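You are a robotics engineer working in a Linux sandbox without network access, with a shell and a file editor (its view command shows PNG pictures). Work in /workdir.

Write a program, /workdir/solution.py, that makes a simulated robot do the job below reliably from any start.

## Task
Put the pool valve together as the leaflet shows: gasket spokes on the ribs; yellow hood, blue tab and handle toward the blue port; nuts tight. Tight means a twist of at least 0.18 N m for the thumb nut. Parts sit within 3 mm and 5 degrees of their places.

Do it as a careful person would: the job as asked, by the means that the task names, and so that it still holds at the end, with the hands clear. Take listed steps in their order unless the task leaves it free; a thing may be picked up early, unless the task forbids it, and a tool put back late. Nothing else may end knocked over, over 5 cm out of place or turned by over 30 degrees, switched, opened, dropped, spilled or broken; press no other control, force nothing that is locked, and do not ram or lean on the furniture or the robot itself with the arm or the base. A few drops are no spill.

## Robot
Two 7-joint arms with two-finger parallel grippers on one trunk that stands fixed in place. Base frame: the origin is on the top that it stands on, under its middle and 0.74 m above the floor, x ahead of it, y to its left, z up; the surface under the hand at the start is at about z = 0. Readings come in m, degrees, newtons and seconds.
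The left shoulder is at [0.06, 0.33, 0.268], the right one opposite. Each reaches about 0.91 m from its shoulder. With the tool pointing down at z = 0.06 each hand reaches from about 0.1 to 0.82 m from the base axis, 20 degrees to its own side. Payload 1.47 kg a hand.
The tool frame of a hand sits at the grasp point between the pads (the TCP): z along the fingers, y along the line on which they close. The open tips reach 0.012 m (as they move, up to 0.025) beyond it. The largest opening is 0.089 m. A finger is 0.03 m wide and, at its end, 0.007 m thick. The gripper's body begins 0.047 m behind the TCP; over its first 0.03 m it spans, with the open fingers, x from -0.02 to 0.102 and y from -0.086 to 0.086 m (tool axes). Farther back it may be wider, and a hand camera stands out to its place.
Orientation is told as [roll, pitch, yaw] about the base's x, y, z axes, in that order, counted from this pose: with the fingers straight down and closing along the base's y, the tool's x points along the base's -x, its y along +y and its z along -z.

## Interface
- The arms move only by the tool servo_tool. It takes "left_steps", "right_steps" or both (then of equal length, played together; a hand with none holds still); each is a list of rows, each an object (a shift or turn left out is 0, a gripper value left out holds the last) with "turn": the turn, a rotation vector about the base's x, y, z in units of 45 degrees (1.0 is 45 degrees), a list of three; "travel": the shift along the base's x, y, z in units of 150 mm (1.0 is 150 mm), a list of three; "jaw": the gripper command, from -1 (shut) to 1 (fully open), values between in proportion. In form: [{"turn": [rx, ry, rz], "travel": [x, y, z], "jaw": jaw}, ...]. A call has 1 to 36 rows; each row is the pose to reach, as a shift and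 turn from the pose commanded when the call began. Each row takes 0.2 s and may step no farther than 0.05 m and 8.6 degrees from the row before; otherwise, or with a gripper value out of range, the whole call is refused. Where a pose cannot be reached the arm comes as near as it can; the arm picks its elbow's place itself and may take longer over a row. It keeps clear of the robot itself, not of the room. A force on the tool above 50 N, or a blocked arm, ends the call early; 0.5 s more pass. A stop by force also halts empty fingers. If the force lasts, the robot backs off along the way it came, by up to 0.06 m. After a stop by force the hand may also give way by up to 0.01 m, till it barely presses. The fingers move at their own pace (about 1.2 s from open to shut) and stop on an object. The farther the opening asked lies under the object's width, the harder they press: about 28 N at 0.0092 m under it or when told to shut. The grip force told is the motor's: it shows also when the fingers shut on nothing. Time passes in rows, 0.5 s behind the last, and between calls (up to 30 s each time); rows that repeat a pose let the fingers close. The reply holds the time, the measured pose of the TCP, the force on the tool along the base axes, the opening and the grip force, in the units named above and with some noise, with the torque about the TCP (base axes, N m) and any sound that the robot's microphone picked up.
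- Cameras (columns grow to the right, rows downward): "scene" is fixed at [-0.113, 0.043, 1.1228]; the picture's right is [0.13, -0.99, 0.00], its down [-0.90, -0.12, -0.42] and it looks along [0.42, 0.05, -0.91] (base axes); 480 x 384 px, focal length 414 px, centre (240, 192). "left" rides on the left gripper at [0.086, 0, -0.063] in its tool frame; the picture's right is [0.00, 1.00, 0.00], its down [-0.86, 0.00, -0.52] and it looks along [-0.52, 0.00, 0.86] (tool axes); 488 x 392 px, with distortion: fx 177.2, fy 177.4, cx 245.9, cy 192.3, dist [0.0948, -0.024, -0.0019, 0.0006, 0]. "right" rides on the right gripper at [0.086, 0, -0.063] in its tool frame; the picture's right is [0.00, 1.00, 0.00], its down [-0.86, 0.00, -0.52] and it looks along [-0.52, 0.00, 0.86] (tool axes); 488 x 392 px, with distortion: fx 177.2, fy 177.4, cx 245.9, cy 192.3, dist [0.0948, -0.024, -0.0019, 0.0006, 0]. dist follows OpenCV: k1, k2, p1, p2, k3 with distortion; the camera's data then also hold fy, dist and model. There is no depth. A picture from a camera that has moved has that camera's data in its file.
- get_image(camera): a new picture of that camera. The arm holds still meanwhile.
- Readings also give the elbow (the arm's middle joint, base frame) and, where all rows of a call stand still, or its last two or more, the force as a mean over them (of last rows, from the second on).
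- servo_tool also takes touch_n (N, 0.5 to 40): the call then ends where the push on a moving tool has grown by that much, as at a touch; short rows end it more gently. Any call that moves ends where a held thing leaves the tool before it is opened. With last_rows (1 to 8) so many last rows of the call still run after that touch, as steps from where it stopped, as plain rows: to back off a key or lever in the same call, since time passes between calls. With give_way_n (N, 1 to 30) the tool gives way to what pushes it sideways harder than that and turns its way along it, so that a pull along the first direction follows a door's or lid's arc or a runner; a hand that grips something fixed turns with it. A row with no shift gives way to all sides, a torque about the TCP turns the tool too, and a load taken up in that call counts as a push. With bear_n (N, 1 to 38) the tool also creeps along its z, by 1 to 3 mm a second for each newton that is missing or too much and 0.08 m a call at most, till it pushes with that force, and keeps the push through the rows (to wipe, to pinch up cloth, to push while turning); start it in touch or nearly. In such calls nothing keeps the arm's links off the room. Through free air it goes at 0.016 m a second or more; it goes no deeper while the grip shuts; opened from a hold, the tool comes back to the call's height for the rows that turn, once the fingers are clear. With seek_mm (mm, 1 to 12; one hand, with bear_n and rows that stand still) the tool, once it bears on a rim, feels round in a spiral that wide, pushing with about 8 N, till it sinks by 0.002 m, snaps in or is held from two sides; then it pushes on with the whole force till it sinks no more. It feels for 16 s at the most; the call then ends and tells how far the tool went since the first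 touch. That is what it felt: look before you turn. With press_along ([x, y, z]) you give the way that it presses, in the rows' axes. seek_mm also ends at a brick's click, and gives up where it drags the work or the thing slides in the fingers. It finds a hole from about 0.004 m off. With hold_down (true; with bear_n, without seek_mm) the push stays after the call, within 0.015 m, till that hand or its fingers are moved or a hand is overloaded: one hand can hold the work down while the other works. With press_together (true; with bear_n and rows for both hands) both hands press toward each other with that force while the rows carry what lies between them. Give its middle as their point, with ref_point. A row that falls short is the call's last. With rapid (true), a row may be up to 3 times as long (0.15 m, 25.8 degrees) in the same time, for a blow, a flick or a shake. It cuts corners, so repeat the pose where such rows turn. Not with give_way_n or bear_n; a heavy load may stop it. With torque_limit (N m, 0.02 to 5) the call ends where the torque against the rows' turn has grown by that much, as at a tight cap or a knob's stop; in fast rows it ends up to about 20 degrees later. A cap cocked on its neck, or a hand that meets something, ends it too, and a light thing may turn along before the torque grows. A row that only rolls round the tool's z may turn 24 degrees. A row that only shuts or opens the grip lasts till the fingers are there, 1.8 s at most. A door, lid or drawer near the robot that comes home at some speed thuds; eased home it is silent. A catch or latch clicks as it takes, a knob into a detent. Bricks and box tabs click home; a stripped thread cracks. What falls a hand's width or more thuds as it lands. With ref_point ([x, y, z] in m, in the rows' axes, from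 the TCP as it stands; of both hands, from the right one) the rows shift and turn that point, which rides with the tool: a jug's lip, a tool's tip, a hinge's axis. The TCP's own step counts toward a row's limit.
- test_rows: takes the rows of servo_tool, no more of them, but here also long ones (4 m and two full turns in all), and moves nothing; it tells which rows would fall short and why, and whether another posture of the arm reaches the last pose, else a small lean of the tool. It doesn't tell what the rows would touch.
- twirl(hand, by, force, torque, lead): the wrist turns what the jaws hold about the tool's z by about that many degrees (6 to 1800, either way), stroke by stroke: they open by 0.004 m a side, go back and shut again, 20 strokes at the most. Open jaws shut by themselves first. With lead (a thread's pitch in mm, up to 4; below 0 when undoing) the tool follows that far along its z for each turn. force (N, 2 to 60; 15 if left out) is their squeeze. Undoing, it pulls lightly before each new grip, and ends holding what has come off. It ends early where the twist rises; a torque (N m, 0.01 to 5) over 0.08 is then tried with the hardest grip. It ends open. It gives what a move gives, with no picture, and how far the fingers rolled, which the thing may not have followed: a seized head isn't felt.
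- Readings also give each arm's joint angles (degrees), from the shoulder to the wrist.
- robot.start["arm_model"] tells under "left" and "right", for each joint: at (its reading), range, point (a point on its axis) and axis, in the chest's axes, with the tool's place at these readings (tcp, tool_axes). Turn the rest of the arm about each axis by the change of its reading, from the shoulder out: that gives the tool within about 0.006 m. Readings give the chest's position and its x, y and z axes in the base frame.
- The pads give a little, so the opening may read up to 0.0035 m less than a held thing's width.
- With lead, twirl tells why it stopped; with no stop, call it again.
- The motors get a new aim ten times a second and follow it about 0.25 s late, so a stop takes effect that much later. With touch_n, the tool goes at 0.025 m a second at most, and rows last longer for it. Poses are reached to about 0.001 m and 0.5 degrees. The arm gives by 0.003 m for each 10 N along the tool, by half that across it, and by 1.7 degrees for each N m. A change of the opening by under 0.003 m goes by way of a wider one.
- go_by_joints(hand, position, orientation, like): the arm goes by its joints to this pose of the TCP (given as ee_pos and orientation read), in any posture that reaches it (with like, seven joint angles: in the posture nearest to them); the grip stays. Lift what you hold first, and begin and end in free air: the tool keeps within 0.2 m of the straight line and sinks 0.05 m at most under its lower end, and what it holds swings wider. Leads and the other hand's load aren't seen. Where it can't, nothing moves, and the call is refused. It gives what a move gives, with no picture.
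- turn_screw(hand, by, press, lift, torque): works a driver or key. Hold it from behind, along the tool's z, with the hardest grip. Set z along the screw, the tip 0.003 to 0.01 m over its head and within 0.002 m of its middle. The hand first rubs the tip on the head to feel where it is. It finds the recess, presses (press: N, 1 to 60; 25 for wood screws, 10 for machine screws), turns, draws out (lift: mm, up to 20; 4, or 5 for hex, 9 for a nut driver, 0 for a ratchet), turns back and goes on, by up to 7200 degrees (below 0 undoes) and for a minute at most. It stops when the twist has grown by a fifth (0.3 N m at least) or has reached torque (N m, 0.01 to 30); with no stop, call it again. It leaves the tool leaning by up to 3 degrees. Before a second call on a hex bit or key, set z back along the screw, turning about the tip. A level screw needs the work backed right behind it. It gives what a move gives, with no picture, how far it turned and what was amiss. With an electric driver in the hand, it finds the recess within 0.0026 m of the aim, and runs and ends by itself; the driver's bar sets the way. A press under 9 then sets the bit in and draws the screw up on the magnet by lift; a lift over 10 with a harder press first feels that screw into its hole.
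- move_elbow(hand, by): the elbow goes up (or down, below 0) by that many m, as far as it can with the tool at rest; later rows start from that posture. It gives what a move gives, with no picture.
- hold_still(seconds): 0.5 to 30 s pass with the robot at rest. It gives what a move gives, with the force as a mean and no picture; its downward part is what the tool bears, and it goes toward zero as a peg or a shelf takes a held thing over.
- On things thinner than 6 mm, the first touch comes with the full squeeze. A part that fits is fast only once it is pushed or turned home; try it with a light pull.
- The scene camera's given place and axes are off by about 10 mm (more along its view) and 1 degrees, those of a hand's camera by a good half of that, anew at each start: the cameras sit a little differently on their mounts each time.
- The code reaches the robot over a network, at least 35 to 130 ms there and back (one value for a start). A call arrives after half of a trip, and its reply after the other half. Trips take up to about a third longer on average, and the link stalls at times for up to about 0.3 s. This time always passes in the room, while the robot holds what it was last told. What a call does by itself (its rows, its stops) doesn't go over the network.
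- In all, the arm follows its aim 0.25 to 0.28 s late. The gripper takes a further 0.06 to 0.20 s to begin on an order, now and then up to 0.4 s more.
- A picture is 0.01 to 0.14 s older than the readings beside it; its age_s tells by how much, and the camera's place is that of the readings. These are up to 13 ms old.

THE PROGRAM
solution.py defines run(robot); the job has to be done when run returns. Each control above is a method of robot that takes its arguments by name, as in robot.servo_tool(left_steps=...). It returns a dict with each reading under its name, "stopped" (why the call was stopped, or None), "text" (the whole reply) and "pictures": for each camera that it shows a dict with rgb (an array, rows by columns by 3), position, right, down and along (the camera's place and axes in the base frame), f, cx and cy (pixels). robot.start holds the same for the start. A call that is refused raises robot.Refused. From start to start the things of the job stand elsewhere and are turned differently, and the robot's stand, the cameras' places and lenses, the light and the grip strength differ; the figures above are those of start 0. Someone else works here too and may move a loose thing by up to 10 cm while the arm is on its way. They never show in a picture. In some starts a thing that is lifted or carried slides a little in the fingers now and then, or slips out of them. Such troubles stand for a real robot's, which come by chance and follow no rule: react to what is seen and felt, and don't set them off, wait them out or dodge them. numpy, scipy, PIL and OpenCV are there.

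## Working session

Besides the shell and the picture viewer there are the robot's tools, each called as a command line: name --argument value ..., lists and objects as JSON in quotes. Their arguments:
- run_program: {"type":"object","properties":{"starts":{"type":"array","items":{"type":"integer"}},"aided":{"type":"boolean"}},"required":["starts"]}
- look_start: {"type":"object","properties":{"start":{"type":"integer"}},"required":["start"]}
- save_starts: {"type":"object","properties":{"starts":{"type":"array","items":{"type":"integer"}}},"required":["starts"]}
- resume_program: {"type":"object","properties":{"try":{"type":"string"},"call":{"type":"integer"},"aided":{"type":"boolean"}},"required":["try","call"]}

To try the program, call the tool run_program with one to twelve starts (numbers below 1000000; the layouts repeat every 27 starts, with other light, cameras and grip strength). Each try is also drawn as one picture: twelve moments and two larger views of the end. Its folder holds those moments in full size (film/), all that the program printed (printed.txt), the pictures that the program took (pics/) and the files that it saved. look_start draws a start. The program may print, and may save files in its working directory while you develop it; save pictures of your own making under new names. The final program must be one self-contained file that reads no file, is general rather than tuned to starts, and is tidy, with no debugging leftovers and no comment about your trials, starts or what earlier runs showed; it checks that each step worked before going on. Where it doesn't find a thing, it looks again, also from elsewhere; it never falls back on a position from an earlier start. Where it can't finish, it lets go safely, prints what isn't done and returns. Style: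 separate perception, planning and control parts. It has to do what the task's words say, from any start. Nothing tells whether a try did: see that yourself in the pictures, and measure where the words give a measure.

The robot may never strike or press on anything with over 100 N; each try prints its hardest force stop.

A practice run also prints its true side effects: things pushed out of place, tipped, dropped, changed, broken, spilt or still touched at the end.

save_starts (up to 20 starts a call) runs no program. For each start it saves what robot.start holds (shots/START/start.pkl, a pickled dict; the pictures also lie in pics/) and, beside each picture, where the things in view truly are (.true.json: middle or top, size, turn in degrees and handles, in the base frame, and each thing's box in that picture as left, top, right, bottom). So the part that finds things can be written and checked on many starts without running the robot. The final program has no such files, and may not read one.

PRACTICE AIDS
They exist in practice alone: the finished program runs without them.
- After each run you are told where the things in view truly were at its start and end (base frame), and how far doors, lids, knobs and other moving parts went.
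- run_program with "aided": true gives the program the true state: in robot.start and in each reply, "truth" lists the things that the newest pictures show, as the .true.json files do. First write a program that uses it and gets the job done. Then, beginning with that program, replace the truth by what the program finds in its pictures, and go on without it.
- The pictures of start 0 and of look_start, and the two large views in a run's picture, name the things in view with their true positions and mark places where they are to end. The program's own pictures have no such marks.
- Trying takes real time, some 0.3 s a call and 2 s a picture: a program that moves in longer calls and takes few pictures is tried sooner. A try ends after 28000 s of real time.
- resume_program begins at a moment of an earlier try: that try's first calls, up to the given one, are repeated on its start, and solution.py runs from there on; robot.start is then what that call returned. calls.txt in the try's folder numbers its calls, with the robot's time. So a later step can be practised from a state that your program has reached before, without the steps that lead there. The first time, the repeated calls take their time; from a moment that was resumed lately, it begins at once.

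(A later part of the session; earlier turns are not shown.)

```bash
cd /workdir; cat src/g_plan.py
```

```text
# ======================================================================================
# Planning: how to hold each part, and where it goes
# ======================================================================================

HOVER = 0.07
THREAD_LENGTH, THREAD_PITCH = 0.0065, 0.001
SHORTEST_STROKE = 56
STANCES = {"rotor": [rotation(X, 16)], "handle": [ON_SIDE, ON_SIDE.T, rotation(Y, -22)], "pin": [ON_SIDE], "nut": [FLAT, ON_SIDE]}
AROUND = [(np.array([*polar(1, turn), 0]), np.array([*polar(1, turn + 90), 0])) for turn in range(0, 180, 10)]


class Grip:
    """A way to hold a thing: the tool's pose in the thing's frame, and the width between the pads.

    It still holds if the fingers come to a stop up to `spare` short of that pose. A grip that is
    only planned asks for more `clearance` round the hand than one that has been taken.
    """

    def __init__(self, tool, point, width, opening, spare=0.0, cost=0.0, clearance=0.8 * MM):
        self.tool, self.point, self.width, self.opening = tool, point, width, opening
        self.spare, self.cost, self.clearance = spare, cost, clearance


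def pinches(point, closing, down, width, play, depth, leans=(0,), rise=15.0, cost=0.0):
    """Grips round a point (mm), with the camera on either side and the tool leaning about the closing line.

    The pads' lowest corner passes the point by `depth`; at the point their edge lies at most `rise` higher.
    """
    grips = []
    for y in (closing, -closing):
        for lean in leans:
            z = rotation(y, lean) @ down
            x, sine, cosine = np.cross(y, z), np.sin(np.radians(abs(lean))), np.cos(np.radians(lean))
            along = min(15.0, rise / max(sine, 1e-6))
            edge = np.add(point, (depth - along * sine) * down) + (15 - along) * np.sign(lean) * x
            place = edge * MM - tip_reach(width * MM) * z
            grips.append(Grip(Pose(place, np.c_[x, y, z]), np.multiply(point, MM), width * MM, (width + play) * MM,
                              max(2.5, 0.7 * min(depth, 8)) * MM, cost + abs(lean) / 30))
    return grips


def round_pinches(height, width, play, depth, leans, rise=15.0, cost=0.0):
    return [grip for _, closing in AROUND
            for grip in pinches((0, 0, height), closing, -Z, width, play, depth, leans, rise, cost)]


def slanted_pinches(height, width):
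    """Grips that serve a short cylinder both when it stands and when it lies."""
    return [grip for out, closing in AROUND[::9] for side in (-1, 1) for end in (-1, 1)
            for grip in pinches((0, 0, height), closing, unit(side * out + end * Z), width, 14, 0.5, cost=2.0)]


def on_stem_flat(leans=(0,)):
    return pinches((0, 0, 79), Y, -Z, 7.6, 24, 9, leans)


def over_cheeks(down):
    """Grips on the back of the pin's head, which lean so that the pads pass over the cheeks of its cradle."""
    grips = pinches((0, 0, -16), np.cross(Z, down), down, 16, 5, 6.3, (-18, 18))
    return [grip for grip in grips if grip.tool.R[2, 2] > 0]


@lru_cache(maxsize=None)
def grips_for(name, raised):
    """The grips for a kind of thing; `raised` tells that it lies on a wooden rest."""
    few, many = (0, -15, 15), (0, -15, 15, -28, 28)
    most = (*many, -7, 7, -40, 40)
    if name == "gasket":
        return [grip for turn in range(0, 360, 60) for grip in pinches(
            (*polar(30, turn), 4), np.array([*polar(1, turn + 90), 0]), -Z, 7.1, 7.5, 2.7, few)]
    if name == "rotor":
        return on_stem_flat(many) + round_pinches(50, 17.8, 20, 14, (0, -20, 20, -40, 40), cost=1.0)
    if name == "washer":
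        return round_pinches(3, 34, 12, 1.8, most, rise=1.8)
    if name == "spring":
        return round_pinches(12, 30, 16, 6, most, rise=5) + slanted_pinches(12, 30)
    if name == "cover":
        return round_pinches(26, 52, 22, 13, many)
    if name == "nut":
        return round_pinches(11.5, 25.2, 16, 7, most, rise=5) + slanted_pinches(11.5, 25.2) + [
            grip for _, closing in AROUND[::9] for grip in pinches((0, 0, 11.5), closing, Z, 25.2, 14, 4.3, (-45, 45), 4.3)]
    if name == "handle":
        return [grip for x, cost in ((-4, 0), (32, 0.6)) for grip in pinches((x, 0, 12), Y, -Z, 25.2, 17, 8, many, cost=cost)] + [
            grip for x, z, width, cost in ((33, 12, 22.8, 0), (95, 17, 17.2, 0.6)) for side in (-Y, Y)
            for grip in pinches((x, 0, z), Z, side, width, 18, 8, many, cost=cost)] + [
            grip for side in (-Y, Y) for grip in pinches((63.7, 0, -17.5), X, side, 19.7, 14, 7, cost=2.5)]
    return [grip for down in (X, Y, -X, -Y) for grip in over_cheeks(down) + (
        [] if raised else pinches((0, 0, -16), np.cross(Z, down), down, 16, 12, 4.5))]


class Seat:
    """Where a part belongs on the valve, and the way along which it gets there from `run` m before.

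    The hand brings it to within `short` m of there, and something else does the rest.
    """

    def __init__(self, name, pose, run, way=-Z, short=0.0):
        self.kind, self.pose, self.way, self.back = KINDS[name], pose, way, -way * (run - short)
        self.part, self.turns = None, 0
        self.goals = [pose.shifted(-way * short) @ upright(0, 0, 0, turn) for turn in range(0, 360, self.kind.period or 15)]

    def miss(self, pose):
        """By how many m and degrees a part at this pose is off the seat; a small part's play counts less."""
        local = self.pose.inv @ pose
        twist = abs(wrap(local.yaw, self.kind.period)) if self.kind.period else 0.0
        if self.kind.shape.small:
            return np.linalg.norm(local.p * (0.6, 0.6, 1.2)), 0.6 * local.tilt
        return np.linalg.norm(local.p), np.hypot(local.tilt, twist)

    def fits(self, pose, most_shift=0.004, most_turn=4.0):
        shift, turn = self.miss(pose)
        return shift < most_shift and turn < most_turn

    def engages(self, pose):
        """Whether a part at this pose is somewhere on its way in."""
        off = pose.p - self.goals[0].p
        return np.linalg.norm(np.cross(off, self.way)) < 0.008 and (self.back - off) @ self.way < 0

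    def bears(self, nut):
        """Whether a nut stands on this stud; from above its two ends are hard to tell apart."""
        return np.linalg.norm((nut.middle - self.pose.p)[:2]) < 0.008 and abs(nut.pose.R[2, 2]) > 0.9 and nut.doubts < 2


def seats_on(body):
    """The leaflet's steps in their order; x of the body points to its blue port."""
    def at(height, place=(0, 0)):
        return body @ Pose(np.array([place[0], place[1], height]) * MM)

    return [Seat("gasket", at(50), 0.044), Seat("rotor", at(60), 0.036), Seat("washer", at(78.3), 0.079, short=0.002),
            Seat("spring", at(84.3), 0.073), Seat("cover", at(85), 0.071),
            *[Seat("nut", at(93, stud), 0.02, short=THREAD_LENGTH) for stud in STUDS], Seat("handle", at(127), 0.03),
            Seat("pin", at(139.4, (0, -12.2)) @ Pose(R=rotation(X, -90)), 0.038, way=body.R @ Y)]


class Stroke:
    """A sweep of the hand round a stud: from a pose, clockwise by `span` degrees."""

    def __init__(self, cost, start, span):
        self.cost, self.start, self.span = cost, start, span

    def at(self, degrees):
        """The tool's pose so far along; it sinks with the thread."""
        return self.start.turned(rotation(Z, -degrees)).shifted(THREAD_PITCH * (self.span / 2 - degrees) / 360 * Z)

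    def progress(self, tool):
        return wrap(self.start.yaw - tool.yaw - self.span / 2) + self.span / 2


class Planner:
    """Rates one arm's poses among the obstacles; a cost is infinite where something cannot be done.

    `shortfalls` lists the poses that the arm has failed to reach.
    """

    def __init__(self, linkage, obstacles, table, shortfalls):
        self.linkage, self.obstacles, self.table, self.shortfalls = linkage, obstacles, table, shortfalls

    def risks(self, tools):
        """Per tool pose a cost for being near the other arm's base, or like a pose that was not reached."""
        p, R = stack(tools)
        from_base = carried(tools, np.array([-0.15 * Z, CAMERA.p]))[..., :2] - self.linkage.shoulder[:2] * (1, -1)
        cost = 2 * ramp(np.linalg.norm(from_base, axis=2) + (0, 0.04), 0.24, 0.16).max(1)
        for pose in self.shortfalls:
            cost += 3 * ramp(np.linalg.norm(p - pose.p, axis=1), 0.1, 0.03) * ramp((R * pose.R).sum((1, 2)), 1.5, 2.9)
        return cost

    def costs(self, tools, gap, backs, least=0.8 * MM):
        """Per tool pose the cost of being there and of backing away from it by its vector."""
        tools, backs = np.array(tools), np.broadcast_to(backs, (len(tools), 3))
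        line = [[tool.shifted(share * back) for tool, back in zip(tools, backs)] for share in (0, 0.2, 0.5, 1)]
        free = np.min([hand_clearances(poses, gap, self.obstacles) for poses in line], axis=0)
        lean = np.array([180 - tool.tilt for tool in tools])
        costs = np.where((free > least) & (hand_heights(tools, gap) > 0.5 * MM) & (lean < 65),
                         ramp(free, least + 0.007, least) + lean / 40, np.inf)
        fine = np.flatnonzero(np.isfinite(costs))
        if len(fine):
            ends = [poses[i] for poses in (line[0], line[-1]) for i in fine]
            costs[fine] += (strains(self.linkage, ends, self.obstacles) + self.risks(ends)).reshape(2, -1).max(0)
        return costs

    def pick_costs(self, thing, grips):
        costs = np.array([grip.cost for grip in grips])
        for opening in {grip.opening for grip in grips}:
            group = [i for i, grip in enumerate(grips) if grip.opening == opening]
            tools = [thing.pose @ grips[i].tool for i in group]
            costs[group] += self.costs(tools, opening, [-HOVER * tool.R[:, 2] for tool in tools])
            points = carried(tools, hand_balls(round(opening, 3))[0])
            near_rest = ramp(self.table.from_rests(points), 0.012, 0.002) * (points[..., 2] < RESTS_TOP)
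            costs[group] += near_rest.sum(1) / 8
            p, R = stack(tools)
            for miss in thing.misses:
                alike = ramp(np.abs(R[:, :, 1] @ miss.R[:, 1]), 0.75, 1) * ramp(R[:, :, 2] @ miss.R[:, 2], 0.9, 1)
                costs[group] += 1.5 * alike * ramp(np.linalg.norm(p - miss.p, axis=1), 0.025, 0.005)
        return costs

    def best_placing(self, grip, goals, back):
        """The cost and the best of the goals for a thing that is held with this grip."""
        costs = self.costs([goal @ grip.tool for goal in goals], grip.opening, back, grip.clearance)
        return costs.min(), goals[costs.argmin()]

    def best_stroke(self, seat, gap):
        """A long and easy stroke round a nut's stud; near an arm's base only a leaning hand has one."""
        strokes, spans = [], np.arange(SHORTEST_STROKE, 320, 8)
        for lean in (0, -10, 10, -20, 20):
            tools = [facing(seat.pose((0, 0, (30 + abs(lean) / 10) * MM)), -turn, lean) for turn in range(0, 360, 8)]
            costs = self.costs(tools, gap, HOVER * Z) + 2 * self.risks(tools) + 2 * bool(lean)
            joints = self.linkage.solve(tools)[0]
            costs[(np.abs(joints[:, 6]) > 158) | (np.abs(joints - np.roll(joints, 1, 0)).max(1) > 25)] = np.inf
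            for first, tool in enumerate(tools):
                totals = (np.cumsum(np.roll(costs, -first))[spans // 8] * 8 + 1000) / spans
                strokes.append(Stroke(totals.min(), tool, int(spans[totals.argmin()])))
        return cheapest(strokes)

    def free_spots(self, kind, near, count=3):
        """Places on the bare table where a thing may be set down, roomy ones near a point first."""
        spots = table_grid(WORK_AREA, 0.03).reshape(-1, 3)
        reach = np.linalg.norm((spots - self.linkage.shoulder)[:, :2], axis=1)
        spots = spots[(reach > 0.25) & (reach < 0.55) & (self.table.inside(spots) > 0.12) & (spots[:, 0] > 0.15)]
        room = np.minimum(self.table.from_clutter(spots), clearances(spots[:, None] + 0.005 * Z, 0.0, self.obstacles, 0.2))
        room -= kind.shape.radius
        order = np.argsort(np.linalg.norm(spots - near, axis=1) + ramp(room, 0.06, 0.0))
        return spots[order][room[order] > 0.005][:count]

    def best_look(self, poses, gap=FULL_GAP):
        """The first of the poses that is easy to reach, else the easiest, else None."""
        costs = self.costs(poses, gap, 0.02 * Z, least=0.012) - [(180 - pose.tilt) / 40 for pose in poses]
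        return poses[(np.maximum(costs, 0.6) + 0.01 * np.arange(len(poses))).argmin()] if np.isfinite(costs.min()) else None


def grips_agree(first, second):
    """Whether two hands can hold a thing at once with these grips, and each can come and go."""
    if angle_between(first.tool.R[:, 2], second.tool.R[:, 2]) < 70:
        return False
    for staying, moving in ((first, second), (second, first)):
        centres, radii = hand_balls(round(staying.width + 0.006, 3))
        line = [drawn_back(moving.tool, by) for by in (0, 0.015, 0.04)]
        if hand_clearances(line, moving.opening, [(Cloud(centres, radii), staying.tool)]).min() < 0.005:
            return False
    return True


def best_meeting(giver, taker, given, taken, thing):
    """The cost and the pose of a thing at which two hands, leaning evenly, can both hold it."""
    level = Rotation.align_vectors([-Z], [unit(given.R[:, 2] + taken.R[:, 2])])[0].as_matrix()
    across, apart = level @ (taken.R[:, 2] - given.R[:, 2]), giver.linkage.shoulder - taker.linkage.shoulder
    square_on = np.degrees(np.arctan2(apart[1], apart[0]) - np.arctan2(across[1], across[0]))
    poses = [Pose((x, y, z), rotation(Z, square_on + turn) @ level) for x in (0.3, 0.38, 0.46) for y in (-0.12, 0, 0.12)
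             for z in (0.13, 0.21) for turn in (0, -25, 25)]
    costs = np.array([np.linalg.norm(pose.p - thing.middle) + 4 * pose.p[2] for pose in poses])
    for planner, holds in ((giver, given), (taker, taken)):
        tools = [pose @ holds for pose in poses]
        costs += planner.costs(tools, 0.045, [-HOVER * tool.R[:, 2] for tool in tools], least=0.025)
    costs[clearances(carried(poses, thing.kind.shape.corners), 0.0, giver.obstacles) < 0.02] = np.inf
    return costs.min(), poses[costs.argmin()]


class Leg:
    """Where a held thing goes next: onto its seat, into the other hand with the grip `taken`, or onto the table."""

    def __init__(self, cost, goal=None, seat=None, taken=None):
        self.cost, self.goal, self.seat, self.taken = cost, goal, seat, taken


def cheapest(legs):
    return min(legs, key=lambda leg: leg.cost, default=Leg(np.inf))


class Routes:
    """The ways for a thing to go, best first: straight to its seat, through the other hand, or by the table.

    `planners` has a planner for each of the two hands. Without a seat the thing is only put aside,
    and one whose hold is in doubt goes by the table if it can.
    """

    def __init__(self, planners, thing, seat):
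        self.planners, self.thing, self.seat = planners, thing, seat
        self.grips = grips_for(thing.kind.name, 0.013 < thing.middle[2] < RESTS_TOP)
        onward = [self.to_seat, self.to_other_hand] if seat else []
        aside = [partial(self.to_table, stance) for stance in STANCES.get(thing.kind.name, [FLAT])]
        self.ways = aside + onward if thing.doubts > 1 else onward + aside

    def to_seat(self, hand, grip):
        return Leg(*self.planners[hand].best_placing(grip, self.seat.goals, self.seat.back), seat=self.seat)

    def to_other_hand(self, hand, grip):
        other = next(other for other in self.planners if other is not hand)
        offers = sorted(((taken.cost + self.to_seat(other, taken).cost, taken) for taken in self.grips
                         if grips_agree(grip, taken)), key=by_score)
        legs = []
        for onward, taken in offers[:3]:
            cost, meeting = best_meeting(self.planners[hand], self.planners[other], grip.tool, taken.tool, self.thing)
            legs.append(Leg(cost + onward, meeting, taken=taken))
        return cheapest(legs)

    def to_table(self, stance, hand, grip):
        kind, planner = self.thing.kind, self.planners[hand]
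        spins = [stance @ rotation(Z, spin) for spin in range(0, 360, 360 if kind.period else 90)]
        spin = min(spins, key=lambda R: (R @ grip.tool.R)[2, 2])
        rests = [resting(kind.shape, rotation(Z, yaw) @ spin) for yaw in range(0, 360, 30)]
        goals = [rest.shifted(spot) for spot in planner.free_spots(kind, self.thing.middle) for rest in rests]
        if not goals:
            return Leg(np.inf)
        drop = max(0.0, MM - hand_heights([goals[0] @ grip.tool], grip.opening)[0])
        cost, goal = planner.best_placing(grip, [goal.shifted(drop * Z) for goal in goals], HOVER * Z)
        return Leg(cost + drop / 0.005 if drop < 0.008 else np.inf, goal)

    def next_leg(self, hand, grip):
        """The best leg for a thing that is in hand, or None."""
        legs = (way(hand, grip) for way in self.ways)
        return next((leg for leg in legs if np.isfinite(leg.cost)), None)

    def best_pick(self, surcharges):
        """The hand and the grip with which the best way begins, or None."""
        picks = sorted(((cost + surcharges[hand], hand, grip) for hand, planner in self.planners.items()
                        for cost, grip in zip(planner.pick_costs(self.thing, self.grips), self.grips)
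                        if np.isfinite(cost)), key=by_score)
        for way in self.ways:
            least, best = np.inf, None
            for cost, hand, grip in picks[:80]:
                if cost + 0.3 < least and (best is None or way != self.to_other_hand or cost < picks[0][0] + 0.7):
                    total = cost + way(hand, grip).cost
                    if total < least:
                        least, best = total, (hand, grip)
            if best:
                note("choose", self.thing.kind.name, self.thing.pose, getattr(way, "__name__", "table"), least, best[0].side, self.thing.pose @ best[1].tool)
                return best
        return None
```

```bash
cd /workdir; cat src/h_arm.py src/i_workplace.py
```

```text
# ======================================================================================
# Control: one arm
# ======================================================================================


class Setback(Exception):
    """A step went wrong in a way that a fresh look and another try may mend."""


def spaced(start, waypoints, speed):
    """Poses for the rows of a move through waypoints, gentle at both ends; speed is in m/s."""
    poses = [start] + list(waypoints)
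    costs = [max(np.linalg.norm(b.p - a.p) / (0.2 * speed), np.linalg.norm(turn_between(a.R, b.R)) / 8.2, 1e-6)
             for a, b in zip(poses, poses[1:])]
    marks = np.r_[0, np.cumsum(costs)]
    paces = np.ones(int(np.ceil(marks[-1])) + (marks[-1] > 2))
    paces[[0, -1]] = 0.5
    times = np.minimum(np.cumsum(paces) / paces.sum() * marks[-1], marks[-1])
    p, R = stack(poses)
    places = np.stack([np.interp(times, marks, axis) for axis in p.T], 1)
    return [Pose(*pose) for pose in zip(places, Slerp(marks, Rotation.from_matrix(R))(times).as_matrix())]


class Arm:
    """One arm with its gripper and camera, its latest readings and what it holds."""

    def __init__(self, robot, side):
        self.robot, self.side, self.camera, self.jaw = robot, side, Camera(), 1.0
        chest = Pose(robot.start["chest position"], np.array(robot.start["chest axes"]).T)
        self.linkage = Linkage(robot.start["arm_model"][side], chest)
        self.outward = np.sign(self.linkage.shoulder[1])
        self.held, self.grip, self.shortfalls = None, None, []
        self.read(robot.start)

    def read(self, reply):
        reading = {name[len(self.side) + 1:]: value for name, value in reply.items() if name.startswith(self.side + "_")}
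        self.tool = Pose(reading["ee_pos"], Rotation.from_euler("xyz", reading["orientation"], True).as_matrix() @ DOWN)
        self.gap, self.joints = max(reading["finger_gap"], 0.0), np.array(reading["joint angles"])
        self.force = np.array(reading.get("mean force", reading["contact_force"]))
        self.torque, self.stopped, self.text = np.array(reading["torque"]), reply["stopped"], reply["text"]
        if self.held:
            self.held.pose = self.tool @ self.grip.tool.inv
            if self.gap < max(0.5 * self.grip.width, self.grip.width - 0.009) or reading["gripper_force"] < 5:
                thing, self.held = self.held, None
                thing.astray = True
                raise Setback(f"the {thing.kind.name} slipped out of the fingers")
        return not self.stopped

    def play(self, poses, **options):
        """Runs rows to these poses, counted from where the tool is; False if something stopped them."""
        origin = self.tool
        while poses:
            turns = np.array([turn_between(origin.R, pose.R) for pose in poses[:36]])
            count = int(np.cumprod(np.linalg.norm(turns, axis=1) < 170).sum())
            rows = [{"travel": ((pose.p - origin.p) / 0.15).tolist(), "turn": (turn / 45).tolist(), "jaw": self.jaw}
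                    for pose, turn in zip(poses[:count], turns)]
            if not self.read(self.robot.servo_tool(**{self.side + "_steps": rows}, **options)):
                return False
            origin, poses = poses[count - 1], poses[count:]
            if poses and self.tool.apart(origin)[0] > 0.01:
                return False
        return True

    def move(self, *waypoints, speed=0.2, **options):
        return self.play(spaced(self.tool, waypoints, speed), **options)

    def trimmed(self, stroke):
        """The part of a stroke that the robot says it can do; the hand stands at its middle."""
        halves = []
        for way in (1, -1):
            rows = [{"turn": [0, 0, way * turn / 45]} for turn in range(8, stroke.span // 2 + 8, 8)]
            short = re.search(r"fall short: row (\d+)", self.robot.test_rows(**{self.side + "_steps": rows})["text"])
            halves.append(8 * int(short[1]) - 16 if short else stroke.span // 2)
        if sum(halves) < SHORTEST_STROKE:
            self.shortfalls.append(self.tool)
            raise Setback(f"the {self.side} hand has no room to turn")
        return Stroke(stroke.cost, stroke.at(stroke.span / 2 - halves[0]), sum(halves))

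    def roll(self, stroke, to, gap, **options):
        """Sets the fingers, then goes round a stud to so many degrees along a stroke; False if something stopped it."""
        self.aim_fingers(gap)
        degrees, shift = to - stroke.progress(self.tool), 0.6 * (stroke.at(to).p - self.tool.p)
        pace = 23 if stroke.start.tilt > 179 else 8.2
        rows = [{"travel": (share * shift / 0.15).tolist(), "turn": [0, 0, float(-share * degrees / 45)], "jaw": self.jaw}
                for share in np.linspace(0, 1, max(int(abs(degrees) / pace) + 2, 6))[:36]]
        return self.read(self.robot.servo_tool(**{self.side + "_steps": rows}, **options))

    def settle(self, pose, way=Z):
        """Corrects what is left of the way to a pose; an error along `way` counts less."""
        for _ in range(4):
            off = pose.p - self.tool.p
            if np.linalg.norm(off - 0.5 * (off @ way) * way) > 0.7 * MM or self.tool.apart(pose)[1] > 0.5:
                self.move(pose, speed=0.05)
        note("  settled", self.tool.p - pose.p, turn_between(pose.R, self.tool.R))

    def go_by_joints(self, pose, joints):
        angles = Rotation.from_matrix(pose.R @ DOWN).as_euler("xyz", True)
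        try:
            return self.read(self.robot.go_by_joints(
                hand=self.side, position=pose.p.tolist(), orientation=angles.tolist(), like=joints.tolist()))
        except self.robot.Refused:
            return False

    def aim_fingers(self, gap):
        """Sets the opening that the fingers take during the next rows."""
        self.jaw = float(np.clip(2 * gap / FULL_GAP - 1, -1, 1))

    def set_fingers(self, gap):
        self.aim_fingers(gap)
        return self.play([self.tool])

    def clasp(self, thing, grip):
        """Shuts the fingers on a thing, which they centre between them; False if it is not there."""
        self.set_fingers(0.0)
        note("  clasp", thing.kind.name, self.gap, grip.width, self.force)
        if not -4.5 * MM < self.gap - grip.width < 1.8 * MM:
            return False
        holds = thing.pose.inv @ self.tool
        self.held = thing
        self.grip = Grip(holds @ Pose(Y * holds.inv(grip.point)[1]), grip.point, grip.width, grip.opening, clearance=-MM)
        return True

    def let_go(self):
        self.held = None
        self.set_fingers(self.grip.opening)

    def rest(self, seconds=0.5):
        self.read(self.robot.hold_still(seconds=seconds))

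    def look(self):
        self.rest()
        return View(self.robot.get_image(camera=self.side)["pictures"][self.side], self.camera, self.tool, self.gap)

# ======================================================================================
# Control: both arms, and looking about
# ======================================================================================


class Unfinished(Exception):
    """The job cannot go on."""


class Workplace:
    """Moves the arms among the things, and keeps the scene up to date."""

    def __init__(self, robot):
        self.robot = robot
        self.arms = [Arm(robot, side) for side in ("left", "right")]
        self.scene = Scene([arm.linkage.shoulder for arm in self.arms])

    def other(self, arm):
        return self.arms[arm is self.arms[0]]

    def station(self, arm, heading):
        """A pose high on a circle round the arm's base, looking back toward it; the upper arm stands nearly upright."""
        heading *= arm.outward
        return facing((*(arm.linkage.shoulder[:2] + polar(0.4, heading)), 0.3), heading + 180, 5)

    def over_table(self, pose):
        return self.scene.table.inside((pose @ CAMERA).p) > 0.12

    def parking(self, arm):
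        poses = [self.station(arm, heading) for heading in (55, 40, 22, 5, -12)]
        return next(filter(self.over_table, poses), poses[-1])

    def obstacles(self, arm, *without):
        """What an arm has to keep clear of, apart from the other arm's moving links."""
        own, other = (upright(*each.linkage.shoulder[:2]) for each in (arm, self.other(arm)))
        return self.scene.solids(*without) + self.scene.walls + [(OWN_COLUMN, own), (OTHER_COLUMN, other)]

    def planner(self, arm, *without):
        """A planner for one arm, with the other one parked."""
        other = self.other(arm)
        parked = self.parking(other)
        cloud = arm_cloud(other.linkage, other.linkage.solve([parked])[0][0], parked, FULL_GAP)
        return Planner(arm.linkage, self.obstacles(arm, *without) + [cloud], self.scene.table, arm.shortfalls)

    def routes(self, thing, seat):
        return Routes({arm: self.planner(arm, thing) for arm in self.arms}, thing, seat)

    def travel(self, arm, goal, alone=True):
        """Swings a hand to a pose in free air; if it is to work alone, the other arm parks first."""
        other = self.other(arm)
        if alone:
            self.park(other)
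        obstacles = self.obstacles(arm, arm.held) + [arm_cloud(other.linkage, other.joints, other.tool, other.gap)]
        load = arm.grip.tool.inv(arm.held.kind.shape.corners[::3]) if arm.held else np.zeros((0, 3))
        gap = arm.gap if arm.held else max(arm.gap, (arm.jaw + 1) / 2 * FULL_GAP)
        plan = swing(arm.linkage, arm.tool, goal, gap, load, obstacles, RESTS_TOP)
        if plan is None or goal.tilt < 110 or hand_clearances([goal], gap, obstacles)[0] < 0:
            arm.shortfalls.append(goal)
            raise Setback(f"the {arm.side} arm has no clear way")
        way, joints = plan
        if arm.linkage.posture_gap(arm.joints, joints[0]) > 1 and not arm.held:
            arm.move(way[0])
            if arm.go_by_joints(way[-2].shifted(Z * max(0, 0.25 - way[-2].p[2])), joints[1]):
                way = way[-2:]
        arm.move(*way, speed=0.24)
        note("travel", arm.side, goal, np.round(arm.tool.apart(goal), 4), arm.joints.round(), joints[1].round(), arm.stopped)
        shift, turn = arm.tool.apart(goal)
        if shift > 0.008 or turn > 4:
            arm.shortfalls.append(goal)
            raise Setback(f"the {arm.side} arm did not get to its pose")

    def park(self, arm):
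        if arm.tool.apart(self.parking(arm))[0] > 0.03:
            self.travel(arm, self.parking(arm), alone=False)

    def look_from(self, arm, poses):
        """A list with the view from the easiest of some poses; empty if the arm gets to none."""
        pose = self.planner(arm).best_look(poses)
        if pose is None:
            return []
        arm.aim_fingers(FULL_GAP)
        try:
            self.travel(arm, pose)
        except Setback:
            return []
        return [arm.look()]

    def sweep(self):
        """Views of the whole table; each hand goes outward only as far as it has seen the table reach."""
        views = []
        for arm in sorted(self.arms, key=lambda arm: arm.outward * arm.tool.p[1]):
            own = [View(self.robot.start["pictures"][arm.side], arm.camera, arm.tool, arm.gap)]
            for heading in (-30, 5, 40):
                if heading < 0 or self.over_table(self.station(arm, heading)):
                    with suppress(Setback):
                        self.travel(arm, self.station(arm, heading), alone=False)
                    own.append(arm.look())
                    arm.camera.find_mount(own)
                    arm.camera.learn_tint(own)
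                    self.scene.table = Table(views + own, self.scene.solids())
            views += own
            with suppress(Setback):
                self.park(arm)
        self.scene.fence_in()
        return views

    def circle(self, arm, centre):
        """Near views of a place from four sides."""
        out = centre - arm.linkage.shoulder
        heading, views = np.degrees(np.arctan2(out[1], out[0])) + 180, []
        for turn, pitch in ((135, 0), (45, -15), (-45, 10), (-135, 25))[::int(arm.outward)]:
            views += self.look_from(arm, [aimed_at(centre, 0.19, heading + turn * share, tip)
                                          for share in (1, 1.15) for tip in (pitch, 15, 30)])
        return views

    def look_over(self, place, distance):
        """Views of a place from two sides, by the nearer arm if it can get there."""
        for arm in sorted(self.arms, key=lambda arm: np.linalg.norm(place - arm.linkage.shoulder)):
            out = place - arm.linkage.shoulder
            heading, views = np.degrees(np.arctan2(out[1], out[0])) + 180, []
            for side in (-1, 1):
                views += self.look_from(arm, [aimed_at(place, distance, heading + side * turn, pitch)
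                                              for pitch in (10, -10, 25) for turn in (60, 30, 100)])
            if views:
                return views
        return []

    def find(self, name, near=()):
        """Looks for a missing thing round the places `near`, then round the valve, all over the table and on the valve."""
        scene, kind, best = self.scene, KINDS[name], (FAINT, None)
        low, high = scene.table.span
        spread = [np.array([x, y, 0.0]) for x in (0.45, 0.2) for y in np.linspace(low + 0.2, high - 0.2, 5)]
        known = [*near, *(body.pose.p for body in scene.all("body"))]
        spread.sort(key=lambda place: np.linalg.norm(place - known[0]) if known else 0)
        for place in known + spread + [body.middle for body in scene.all("body")]:
            views = self.look_over(np.array([*place[:2], 0.06 * scene.over_valve(place)]), 0.26)
            rating, pose = max(scene.sightings(views, kind, place), key=by_score, default=(0, None))
            note("find", name, place, rating, pose)
            if rating > 0.7 * FAINT:
                thing = Thing(kind, pose)
                closer = self.look_over(thing.middle, 0.16 + kind.shape.radius / 2) if rating < kind.sure else []
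                if closer:
                    rating = scene.track(thing, *closer) * scene.trust(kind, thing.pose)
                best = max(best, (rating, thing), key=by_score)
            if best[0] > kind.sure:
                break
        if best[1] is None:
            raise Unfinished(f"the {name} is nowhere to be seen")
        scene.things.append(best[1])

    def survey(self):
        """Finds the valve body, sets the cameras right by it, and finds the parts."""
        scene, views = self.scene, self.sweep()
        scene.take_stock(views, ("leaflet", "body"))
        for name in scene.missing(("leaflet", "body")):
            self.find(name)
        scene.refit_leaflet(views)
        centre = scene.one("body").pose((0, 0, 0.07))
        close = [view for arm in self.arms[::-1] for view in self.circle(arm, centre)]
        note("calibrated", scene.calibrate(close), scene.one("body").pose)
        views += close
        scene.refit_leaflet(views)
        scene.table = Table(views, scene.solids())
        scene.take_stock(views)

    def close_in(self, arm, thing, grip):
        """Looks at a thing from beside and from over its grip; False if it turns out to lie otherwise than supposed."""
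        over = drawn_back(thing.pose @ grip.tool, HOVER)
        j7 = arm.linkage.solve([over])[0][0, 6]
        views = self.look_from(arm, [over @ upright(0, 0, -0.01, -turn * np.sign(j7 + 1e-6))
                                     for turn in (80, 55, -80, -55) if abs(abs(j7) - turn) < 165])
        arm.aim_fingers(FULL_GAP)
        self.travel(arm, over)
        if self.scene.track(thing, *views, arm.look()) < FAINT:
            thing.astray = True
            raise Setback(f"the {thing.kind.name} is not where it was seen")
        shift, turn = over.apart(drawn_back(thing.pose @ grip.tool, HOVER))
        return shift < 0.015 and turn < 10 and np.isfinite(self.planner(arm, thing).pick_costs(thing, [grip])[0])

    def regard(self, arm, *helpers, way=-Z):
        """Corrects by a look how the held thing sits in the fingers, where it may have slid or swung.

        One view tells a small thing's distance poorly, so its shift is taken to lie mostly along `way`.
        Gives the share of the edges that were found.
        """
        thing, across = arm.held, unit(np.cross(arm.tool.R[:, 1], way))
        axes = np.c_[across, arm.tool.R[:, 1], np.cross(across, arm.tool.R[:, 1])]
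        finder = self.scene.finder([looker.look() for looker in (arm, *helpers)], thing)
        shape, pivot = thing.kind.shape, thing.pose(arm.grip.point)
        pose, support = fit(shape, thing.pose, finder.views, stiffness((0.5, 0.3, 2, 0.7, 2, 0.7), axes), finder.screens, THOROUGH)
        guesses = [thing.pose.shifted(-slide * MM * Z).turned(rotation(axes[:, 1], swing), pivot)
                   for slide, swing in ((0, 0), (5, 0), (10, 0), (2, -10), (2, 10))]
        slid, firmer = max((fit(shape, guess, finder.views, stiffness((4, 0.3, 4, 1, 8, 1), axes), finder.screens, THOROUGH)
                            for guess in guesses), key=lambda result: result[1])
        note("  before", thing.kind.name, thing.pose, fit(shape, thing.pose, finder.views, stiffness((0.01,) * 6), finder.screens, (0.8,))[1])
        note("  regard", thing.kind.name, pose, support, (pose.p - thing.pose.p) @ axes * 1e3, turn_between(thing.pose.R, pose.R) @ axes)
        note("   loose", thing.kind.name, slid, firmer, (slid.p - thing.pose.p) @ axes * 1e3, turn_between(thing.pose.R, slid.R) @ axes)
        pose = slid if firmer > 1.2 * support else pose
        if shape.small and not helpers:
            sight = unit(pose(shape.middle) - finder.views[0].eye.p)
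            weighted = (sight @ axes * (16, 16, 1)) @ axes.T
            pose = pose.shifted(sight * np.clip(weighted @ (pivot - pose(arm.grip.point)) / (weighted @ sight), -3 * MM, 3 * MM))
        note("   final", thing.kind.name, pose)
        thing.pose = pose
        arm.grip.tool = thing.pose.inv @ arm.tool
        return max(support, firmer)

    def judge(self, views, thing, seat, *limits):
        """Whether the views show a part on its seat; if not, notes where it seems to be."""
        rating, pose = self.scene.finder(views, thing).sight(thing.kind, thing.pose, stiffness((2, 2, 3, 2, 2, 5)), THOROUGH)
        note("INSPECT", thing.kind.name, rating, pose, np.multiply(seat.miss(pose), (1e3, 1)), len(views))
        good = rating > FAINT and seat.fits(pose, *limits)
        if not good and len(views) > 1:
            thing.pose = thing.kind.canonical(pose)
        return good

    def inspect(self, arm, thing, seat):
        """Whether a part sits on its seat; where the first look leaves doubt, a second one decides."""
        arm.set_fingers(FULL_GAP)
        views = [arm.look()]
        if self.judge(views, thing, seat, 0.003, 2.5):
            return True
        views += self.look_from(arm, [facing((*seat.pose.p[:2], 0.2), arm.tool.yaw + 180 + turn)
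                                      for turn in (90, -90, 60, -60, 130, -130)])
        return self.judge(views, thing, seat)
```

```bash
cd /workdir; cat src/j_job.py
```

```text
# ======================================================================================
# Control: the job
# ======================================================================================

NUT_TWISTS = (0.31, 0.23)
ROUND_NUT, ON_NUT = 0.033, 0.0215
HEADROOM = 0.025
VALVE_TOP = 0.155
MOST_TURNS = 30


class Fitter:
    """Takes the parts one by one and fits them to the valve.

    It is `shaken` after a setback, and the valve is `jolted` after an insertion that did not succeed.
    """

    def __init__(self, robot):
        self.robot, self.place = robot, Workplace(robot)
        self.scene, self.arms, self.seats = self.place.scene, self.place.arms, []
        self.shaken = self.jolted = self.squared = False

    def grasp(self, arm, thing, grip):
        """Brings the fingers in from over a grip, and shuts them."""
        goal, thing.views = thing.pose @ grip.tool, []
        if arm.tool.apart(drawn_back(goal, HOVER))[0] > 0.025:
            raise Setback(f"the {thing.kind.name} is not in front of the fingers")
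        arm.aim_fingers(grip.opening)
        arm.move(drawn_back(goal, HOVER - 0.01), speed=0.01)
        if arm.move(drawn_back(goal, 0.012), touch_n=4):
            arm.settle(drawn_back(goal, 0.012))
            arm.move(goal, touch_n=4)
        note("  at grip", (arm.tool.p - goal.p) * 1e3, arm.stopped)
        if arm.tool.apart(goal)[0] > grip.spare or not arm.clasp(thing, grip):
            thing.misses.append(goal)
            arm.set_fingers(max(grip.opening, arm.gap + 0.004))
            arm.move(drawn_back(arm.tool, HOVER), speed=0.08)
            raise Setback(f"the fingers missed the {thing.kind.name}")

    def parts_for(self, seat):
        name = seat.kind.name
        if not self.scene.loose(name):
            self.place.find(name)
        return sorted(self.scene.loose(name), key=lambda thing: np.linalg.norm(thing.middle - seat.pose.p))

    def fetch(self, parts, seat):
        """Takes up the first of the parts for a seat that a hand can get at, or first what lies on top of it."""
        for part in parts:
            thing = (self.scene.riders(part) + [part])[0]
            routes = self.place.routes(thing, seat if thing is part else None)
            pick = routes.best_pick({arm: np.linalg.norm(thing.middle - arm.tool.p) / 2 for arm in self.arms})
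            if pick:
                break
        else:
            thing.astray = True
            raise Setback(f"there is no way to take the {thing.kind.name} as it seems to lie")
        arm, grip = pick
        ready = self.place.close_in(arm, thing, grip)
        if thing is part and seat.fits(part.pose):
            self.confirm(arm, part, seat)
        elif ready:
            self.grasp(arm, thing, grip)

    def lift(self, arm, seat):
        """Takes the held thing clear of what it lay on, or back out of its seat."""
        thing = arm.held
        if seat and seat.engages(thing.pose):
            out = ((seat.goals[0].p + seat.back - thing.pose.p) @ seat.way) * seat.way
            arm.move(arm.tool.shifted(out), touch_n=15)
        clear = (VALVE_TOP if self.scene.over_valve(thing.middle) else RESTS_TOP) + HEADROOM
        rise = clear - thing.corners[:, 2].min()
        if rise > 0.005:
            arm.move(arm.tool.shifted(Z * min(0.01, rise / 2)), arm.tool.shifted(rise * Z), speed=0.08)

    def withdraw(self, arm, height):
        arm.move(arm.tool.shifted(Z * max(0.03, height - arm.tool.p[2])), speed=0.1)

    def hand_over(self, giver, leg):
        thing, taker = giver.held, self.place.other(giver)
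        self.place.travel(giver, leg.goal @ giver.grip.tool)
        self.place.regard(giver)
        taker.aim_fingers(FULL_GAP)
        self.place.travel(taker, drawn_back(thing.pose @ leg.taken.tool, HOVER), alone=False)
        self.place.regard(giver, taker)
        self.grasp(taker, thing, leg.taken)
        giver.let_go()
        giver.move(drawn_back(giver.tool, HOVER), speed=0.1)

    def set_down(self, arm, goal):
        self.place.travel(arm, goal.shifted((RESTS_TOP + HEADROOM) * Z) @ arm.grip.tool)
        self.place.regard(arm)
        arm.move(goal @ arm.grip.tool, touch_n=4)
        thing = arm.held
        arm.let_go()
        thing.pose, thing.doubts = thing.kind.canonical(thing.pose), min(thing.doubts, 1)
        self.withdraw(arm, 0.12)

    def line_up(self, arm, seat, goal):
        """Brings the held part to the start of its way in."""
        start = goal.shifted(seat.back)
        self.place.travel(arm, start.shifted(HEADROOM * Z) @ arm.grip.tool)
        if self.place.regard(arm, way=seat.way) < 0.27 and not arm.held.doubts:
            arm.held.doubts = 2
            raise Setback(f"the {seat.kind.name} is not held as planned")
        arm.move(start @ arm.grip.tool, speed=0.05)
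        arm.settle(start @ arm.grip.tool, seat.way)

    def insert(self, arm, seat, goal):
        """Pushes the held part home; where it catches, looks whether it slid and feels for the way."""
        along = seat.way.tolist()

        def left():
            note("  insert", (arm.held.pose.p - goal.p) * 1e3, turn_between(goal.R, arm.held.pose.R), arm.force, arm.stopped)
            return (goal.p - arm.held.pose.p) @ seat.way

        def look():
            self.place.regard(arm, way=seat.way)

        def seek():
            arm.play([arm.tool], bear_n=8, seek_mm=4, press_along=along)

        def twist():
            widest = 90 * MM / seat.kind.shape.radius * 2
            turns = widest * np.sin(np.linspace(0, 2 * np.pi, 25))
            arm.play([arm.tool.turned(rotation(seat.way, turn), arm.held.pose.p) for turn in turns], bear_n=5, press_along=along)

        def start_over(higher):
            start = goal.shifted(seat.back + higher * MM * Z) @ arm.grip.tool
            arm.move(arm.tool.shifted(((start.p - arm.tool.p) @ seat.way) * seat.way), start, speed=0.03)
            arm.settle(start, seat.way)

        remedies = [look, seek, twist, seek] if seat.kind.period == 360 else [look, seek]
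        if seat.kind.name == "pin":
            remedies = [partial(start_over, higher) for higher in (2, -2, 4, -4, 6)]
        for remedy in [None] + remedies:
            if remedy:
                remedy()
            if left() >= 2.5 * MM:
                arm.move(arm.tool.shifted(seat.way * (left() + 0.002)), speed=left() / 4, touch_n=6 if remedy else 3)
            if left() < 2.5 * MM:
                return
        arm.held.doubts += 1
        raise Setback(f"the {seat.kind.name} did not go in")

    def push_home(self, arm, seat):
        """Pushes the pin up to its head with the side of the shut fingers."""
        pad, level = 0.0148, np.sign(arm.tool.R[:, 0] @ seat.way) * seat.way
        flush = Pose(seat.pose((0, 0, PIN.corners[:, 2].min() - pad)) + (tip_reach(0) - 0.005) * Z, np.c_[level, np.cross(-Z, level), -Z])
        arm.set_fingers(0.032)
        arm.move(arm.tool.shifted(-0.025 * seat.way), speed=0.05)
        arm.move(flush.shifted(-0.012 * seat.way), speed=0.05)
        arm.set_fingers(0.0)
        arm.move(flush.shifted(0.003 * seat.way), touch_n=4)
        note("  pushed", (arm.tool.p - flush.p) * 1e3, arm.force, arm.gap, arm.stopped)
        arm.move(arm.tool.shifted(-0.008 * seat.way), speed=0.05)

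    def straddle(self, arm, thing, tool, gap):
        """Lowers the parted fingers round a thing on the valve."""
        arm.aim_fingers(gap)
        self.place.travel(arm, tool.shifted(0.04 * Z))
        if not arm.move(tool, touch_n=4):
            thing.astray = not thing.placed
            raise Setback(f"the fingers met something beside the {thing.kind.name}")
        arm.settle(tool)

    def square_up(self, rotor):
        """Pinches the flat of the rotor's stem, which undoes any turn that the parts slid over it have given it."""
        grips = on_stem_flat()
        _, arm, grip = min(((cost + np.linalg.norm(rotor.middle - arm.tool.p), arm, grip) for arm in self.arms
                            for cost, grip in zip(self.place.planner(arm, rotor).pick_costs(rotor, grips), grips)), key=by_score)
        self.straddle(arm, rotor, rotor.pose @ grip.tool, grip.opening)
        arm.set_fingers(0.0)
        note("  squared", arm.tool, arm.gap, arm.force, arm.torque)
        self.squared = arm.gap < grip.width + 2 * MM
        arm.set_fingers(grip.opening)
        self.withdraw(arm, 0.195)

    def wrench(self, arm, stroke, twist):
        """Turns a nut on slowly with the hardest grip; True if the twist at the wrist rose that high."""
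        arm.roll(stroke, min(stroke.progress(arm.tool), stroke.span - SHORTEST_STROKE), ROUND_NUT)
        arm.set_fingers(0.0)
        note("  gripped", arm.tool, arm.gap, arm.torque, arm.force)
        turns = [arm.tool.turned(rotation(Z, -turn)) for turn in np.linspace(0, SHORTEST_STROKE, 20)]
        arm.play(turns, torque_limit=float(max(twist - arm.torque[2], 0.1)))
        note("  wrench", twist, arm.tool, arm.gap, arm.torque, arm.force, arm.stopped)
        return "torque" in (arm.stopped or "")

    def tighten(self, nut, seat):
        """Runs a nut down its stud in long strokes with a light grip, and makes it tight; gives the arm that did it."""
        strokes = {arm: self.place.planner(arm, nut).best_stroke(seat, ROUND_NUT) for arm in self.arms}
        arm = min(self.arms, key=lambda arm: strokes[arm].cost + np.linalg.norm(nut.middle - arm.tool.p))
        stroke = strokes[arm]
        note("  strokes", arm.side, stroke.cost, stroke.start, stroke.span)
        if np.isinf(stroke.cost):
            raise Unfinished("no hand can turn a nut on its stud")
        self.straddle(arm, nut, stroke.at(stroke.span / 2), 0.04)
        stroke = arm.trimmed(stroke)
        note("  trimmed", stroke.start, stroke.span)
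        for turned in range(0, 4500, stroke.span):
            arm.roll(stroke, 0, ROUND_NUT)
            free = arm.roll(stroke, stroke.span, ON_NUT, torque_limit=0.1)
            note("  stroke", arm.tool, stroke.progress(arm.tool), arm.gap, arm.force, arm.joints.round())
            if arm.gap < ON_NUT + MM:
                nut.astray = True
                raise Setback("there is no nut on the stud")
            if (not free or turned > 2600) and any(self.wrench(arm, stroke, twist) for twist in NUT_TWISTS):
                nut.pose = seat.pose
                arm.set_fingers(0.04)
                self.withdraw(arm, 0.17)
                return arm
        nut.doubts = 2
        raise Setback("a nut did not become tight")

    def confirm(self, arm, part, seat):
        """Finishes a part that lies on its seat, and checks it there."""
        if seat.kind.name == "nut":
            arm = self.tighten(part, seat)
        if not self.place.inspect(arm, part, seat):
            raise Setback(f"the {seat.kind.name} does not sit right")
        seat.part, part.placed, self.jolted = part, True, False

    def carry_on(self, arm, seat):
        """Takes the held thing one leg further."""
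        thing = arm.held
        own_seat = seat if thing.kind is seat.kind else None
        self.lift(arm, own_seat)
        leg = self.place.routes(thing, own_seat).next_leg(arm, arm.grip)
        if leg is None:
            raise Unfinished(f"the {thing.kind.name} cannot be brought to its place")
        if leg.taken:
            self.hand_over(arm, leg)
        elif not leg.seat:
            self.set_down(arm, leg.goal)
        else:
            self.line_up(arm, seat, leg.goal)
            self.jolted = True
            self.insert(arm, seat, leg.goal)
            if seat.kind.name == "spring":
                arm.settle(leg.goal.shifted(MM * Z) @ arm.grip.tool)
            arm.let_go()
            if seat.kind.name == "pin":
                self.push_home(arm, seat)
            self.withdraw(arm, 0.17 if seat.kind.name == "nut" else 0.195)
            thing.pose, thing.doubts = Pose(seat.pose.p, leg.goal.R), 0
            self.confirm(arm, thing, seat)

    def recover(self):
        """After a setback: frees the empty hands, and looks for what has gone astray."""
        for arm in self.arms:
            if not arm.held and arm.tool.p[2] < 0.18:
                arm.set_fingers(min(arm.gap + 0.01, FULL_GAP))
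                self.withdraw(arm, 0.2)
        for thing in [thing for thing in self.scene.things if thing.astray]:
            self.scene.forget(thing)
            self.place.find(thing.kind.name, [thing.middle])
        self.shaken = False

    def review(self, seat):
        """Checks that a failed insertion has left the part before it on its seat."""
        self.jolted = False
        views = self.place.look_over(seat.pose.p, 0.17)
        if views and not self.place.judge(views, seat.part, seat):
            seat.part.placed, seat.part = False, None

    def advance(self, seat):
        """Does the next thing toward filling a seat."""
        holder = next((arm for arm in self.arms if arm.held), None)
        before = self.seats[self.seats.index(seat) - 1]
        if self.shaken:
            self.recover()
        elif holder:
            self.carry_on(holder, seat)
        elif self.jolted and before.part and seat.kind.name in ("cover", "pin"):
            self.review(before)
        elif seat.kind.name == "handle" and not self.squared and seat.turns < 4:
            self.square_up(self.seats[1].part)
        else:
            parts = self.parts_for(seat)
            if seat.kind.name == "nut" and seat.bears(parts[0]):
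                self.confirm(None, parts[0], seat)
            else:
                self.fetch(parts, seat)

    def unfilled(self):
        return [seat for seat in self.seats if not seat.part]

    def assemble(self):
        self.place.survey()
        self.seats = seats_on(self.scene.one("body").pose)
        while self.unfilled():
            seat = self.unfilled()[0]
            seat.turns += 1
            if seat.turns > MOST_TURNS:
                raise Unfinished(f"too many setbacks with the {seat.kind.name}")
            try:
                self.advance(seat)
            except (Setback, self.robot.Refused) as setback:
                print(f"Setback: {setback}.")
                note("SETBACK", setback)
                self.shaken = True

    def leave(self):
        """Puts down what a hand still holds, and takes both hands clear."""
        for arm in self.arms:
            try:
                if arm.held:
                    self.lift(arm, None)
                    leg = self.place.routes(arm.held, None).next_leg(arm, arm.grip)
                    if leg:
                        self.set_down(arm, leg.goal)
                    else:
                        arm.move(arm.tool.shifted(-Z * arm.held.corners[:, 2].min()), touch_n=4)
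                        arm.let_go()
                if arm.tool.p[2] < 0.28:
                    self.withdraw(arm, 0.3)
            except (Setback, self.robot.Refused) as setback:
                print(f"Setback: {setback}.")


def run(robot):
    fitter = Fitter(robot)
    try:
        fitter.assemble()
        print("The valve is assembled.")
    except (Unfinished, Setback, robot.Refused) as reason:
        names = [seat.kind.name for seat in fitter.unfilled()] or ["any part"]
        print(f"Stopped: {reason}. Not fitted: {', '.join(names)}.")
    fitter.leave()
```

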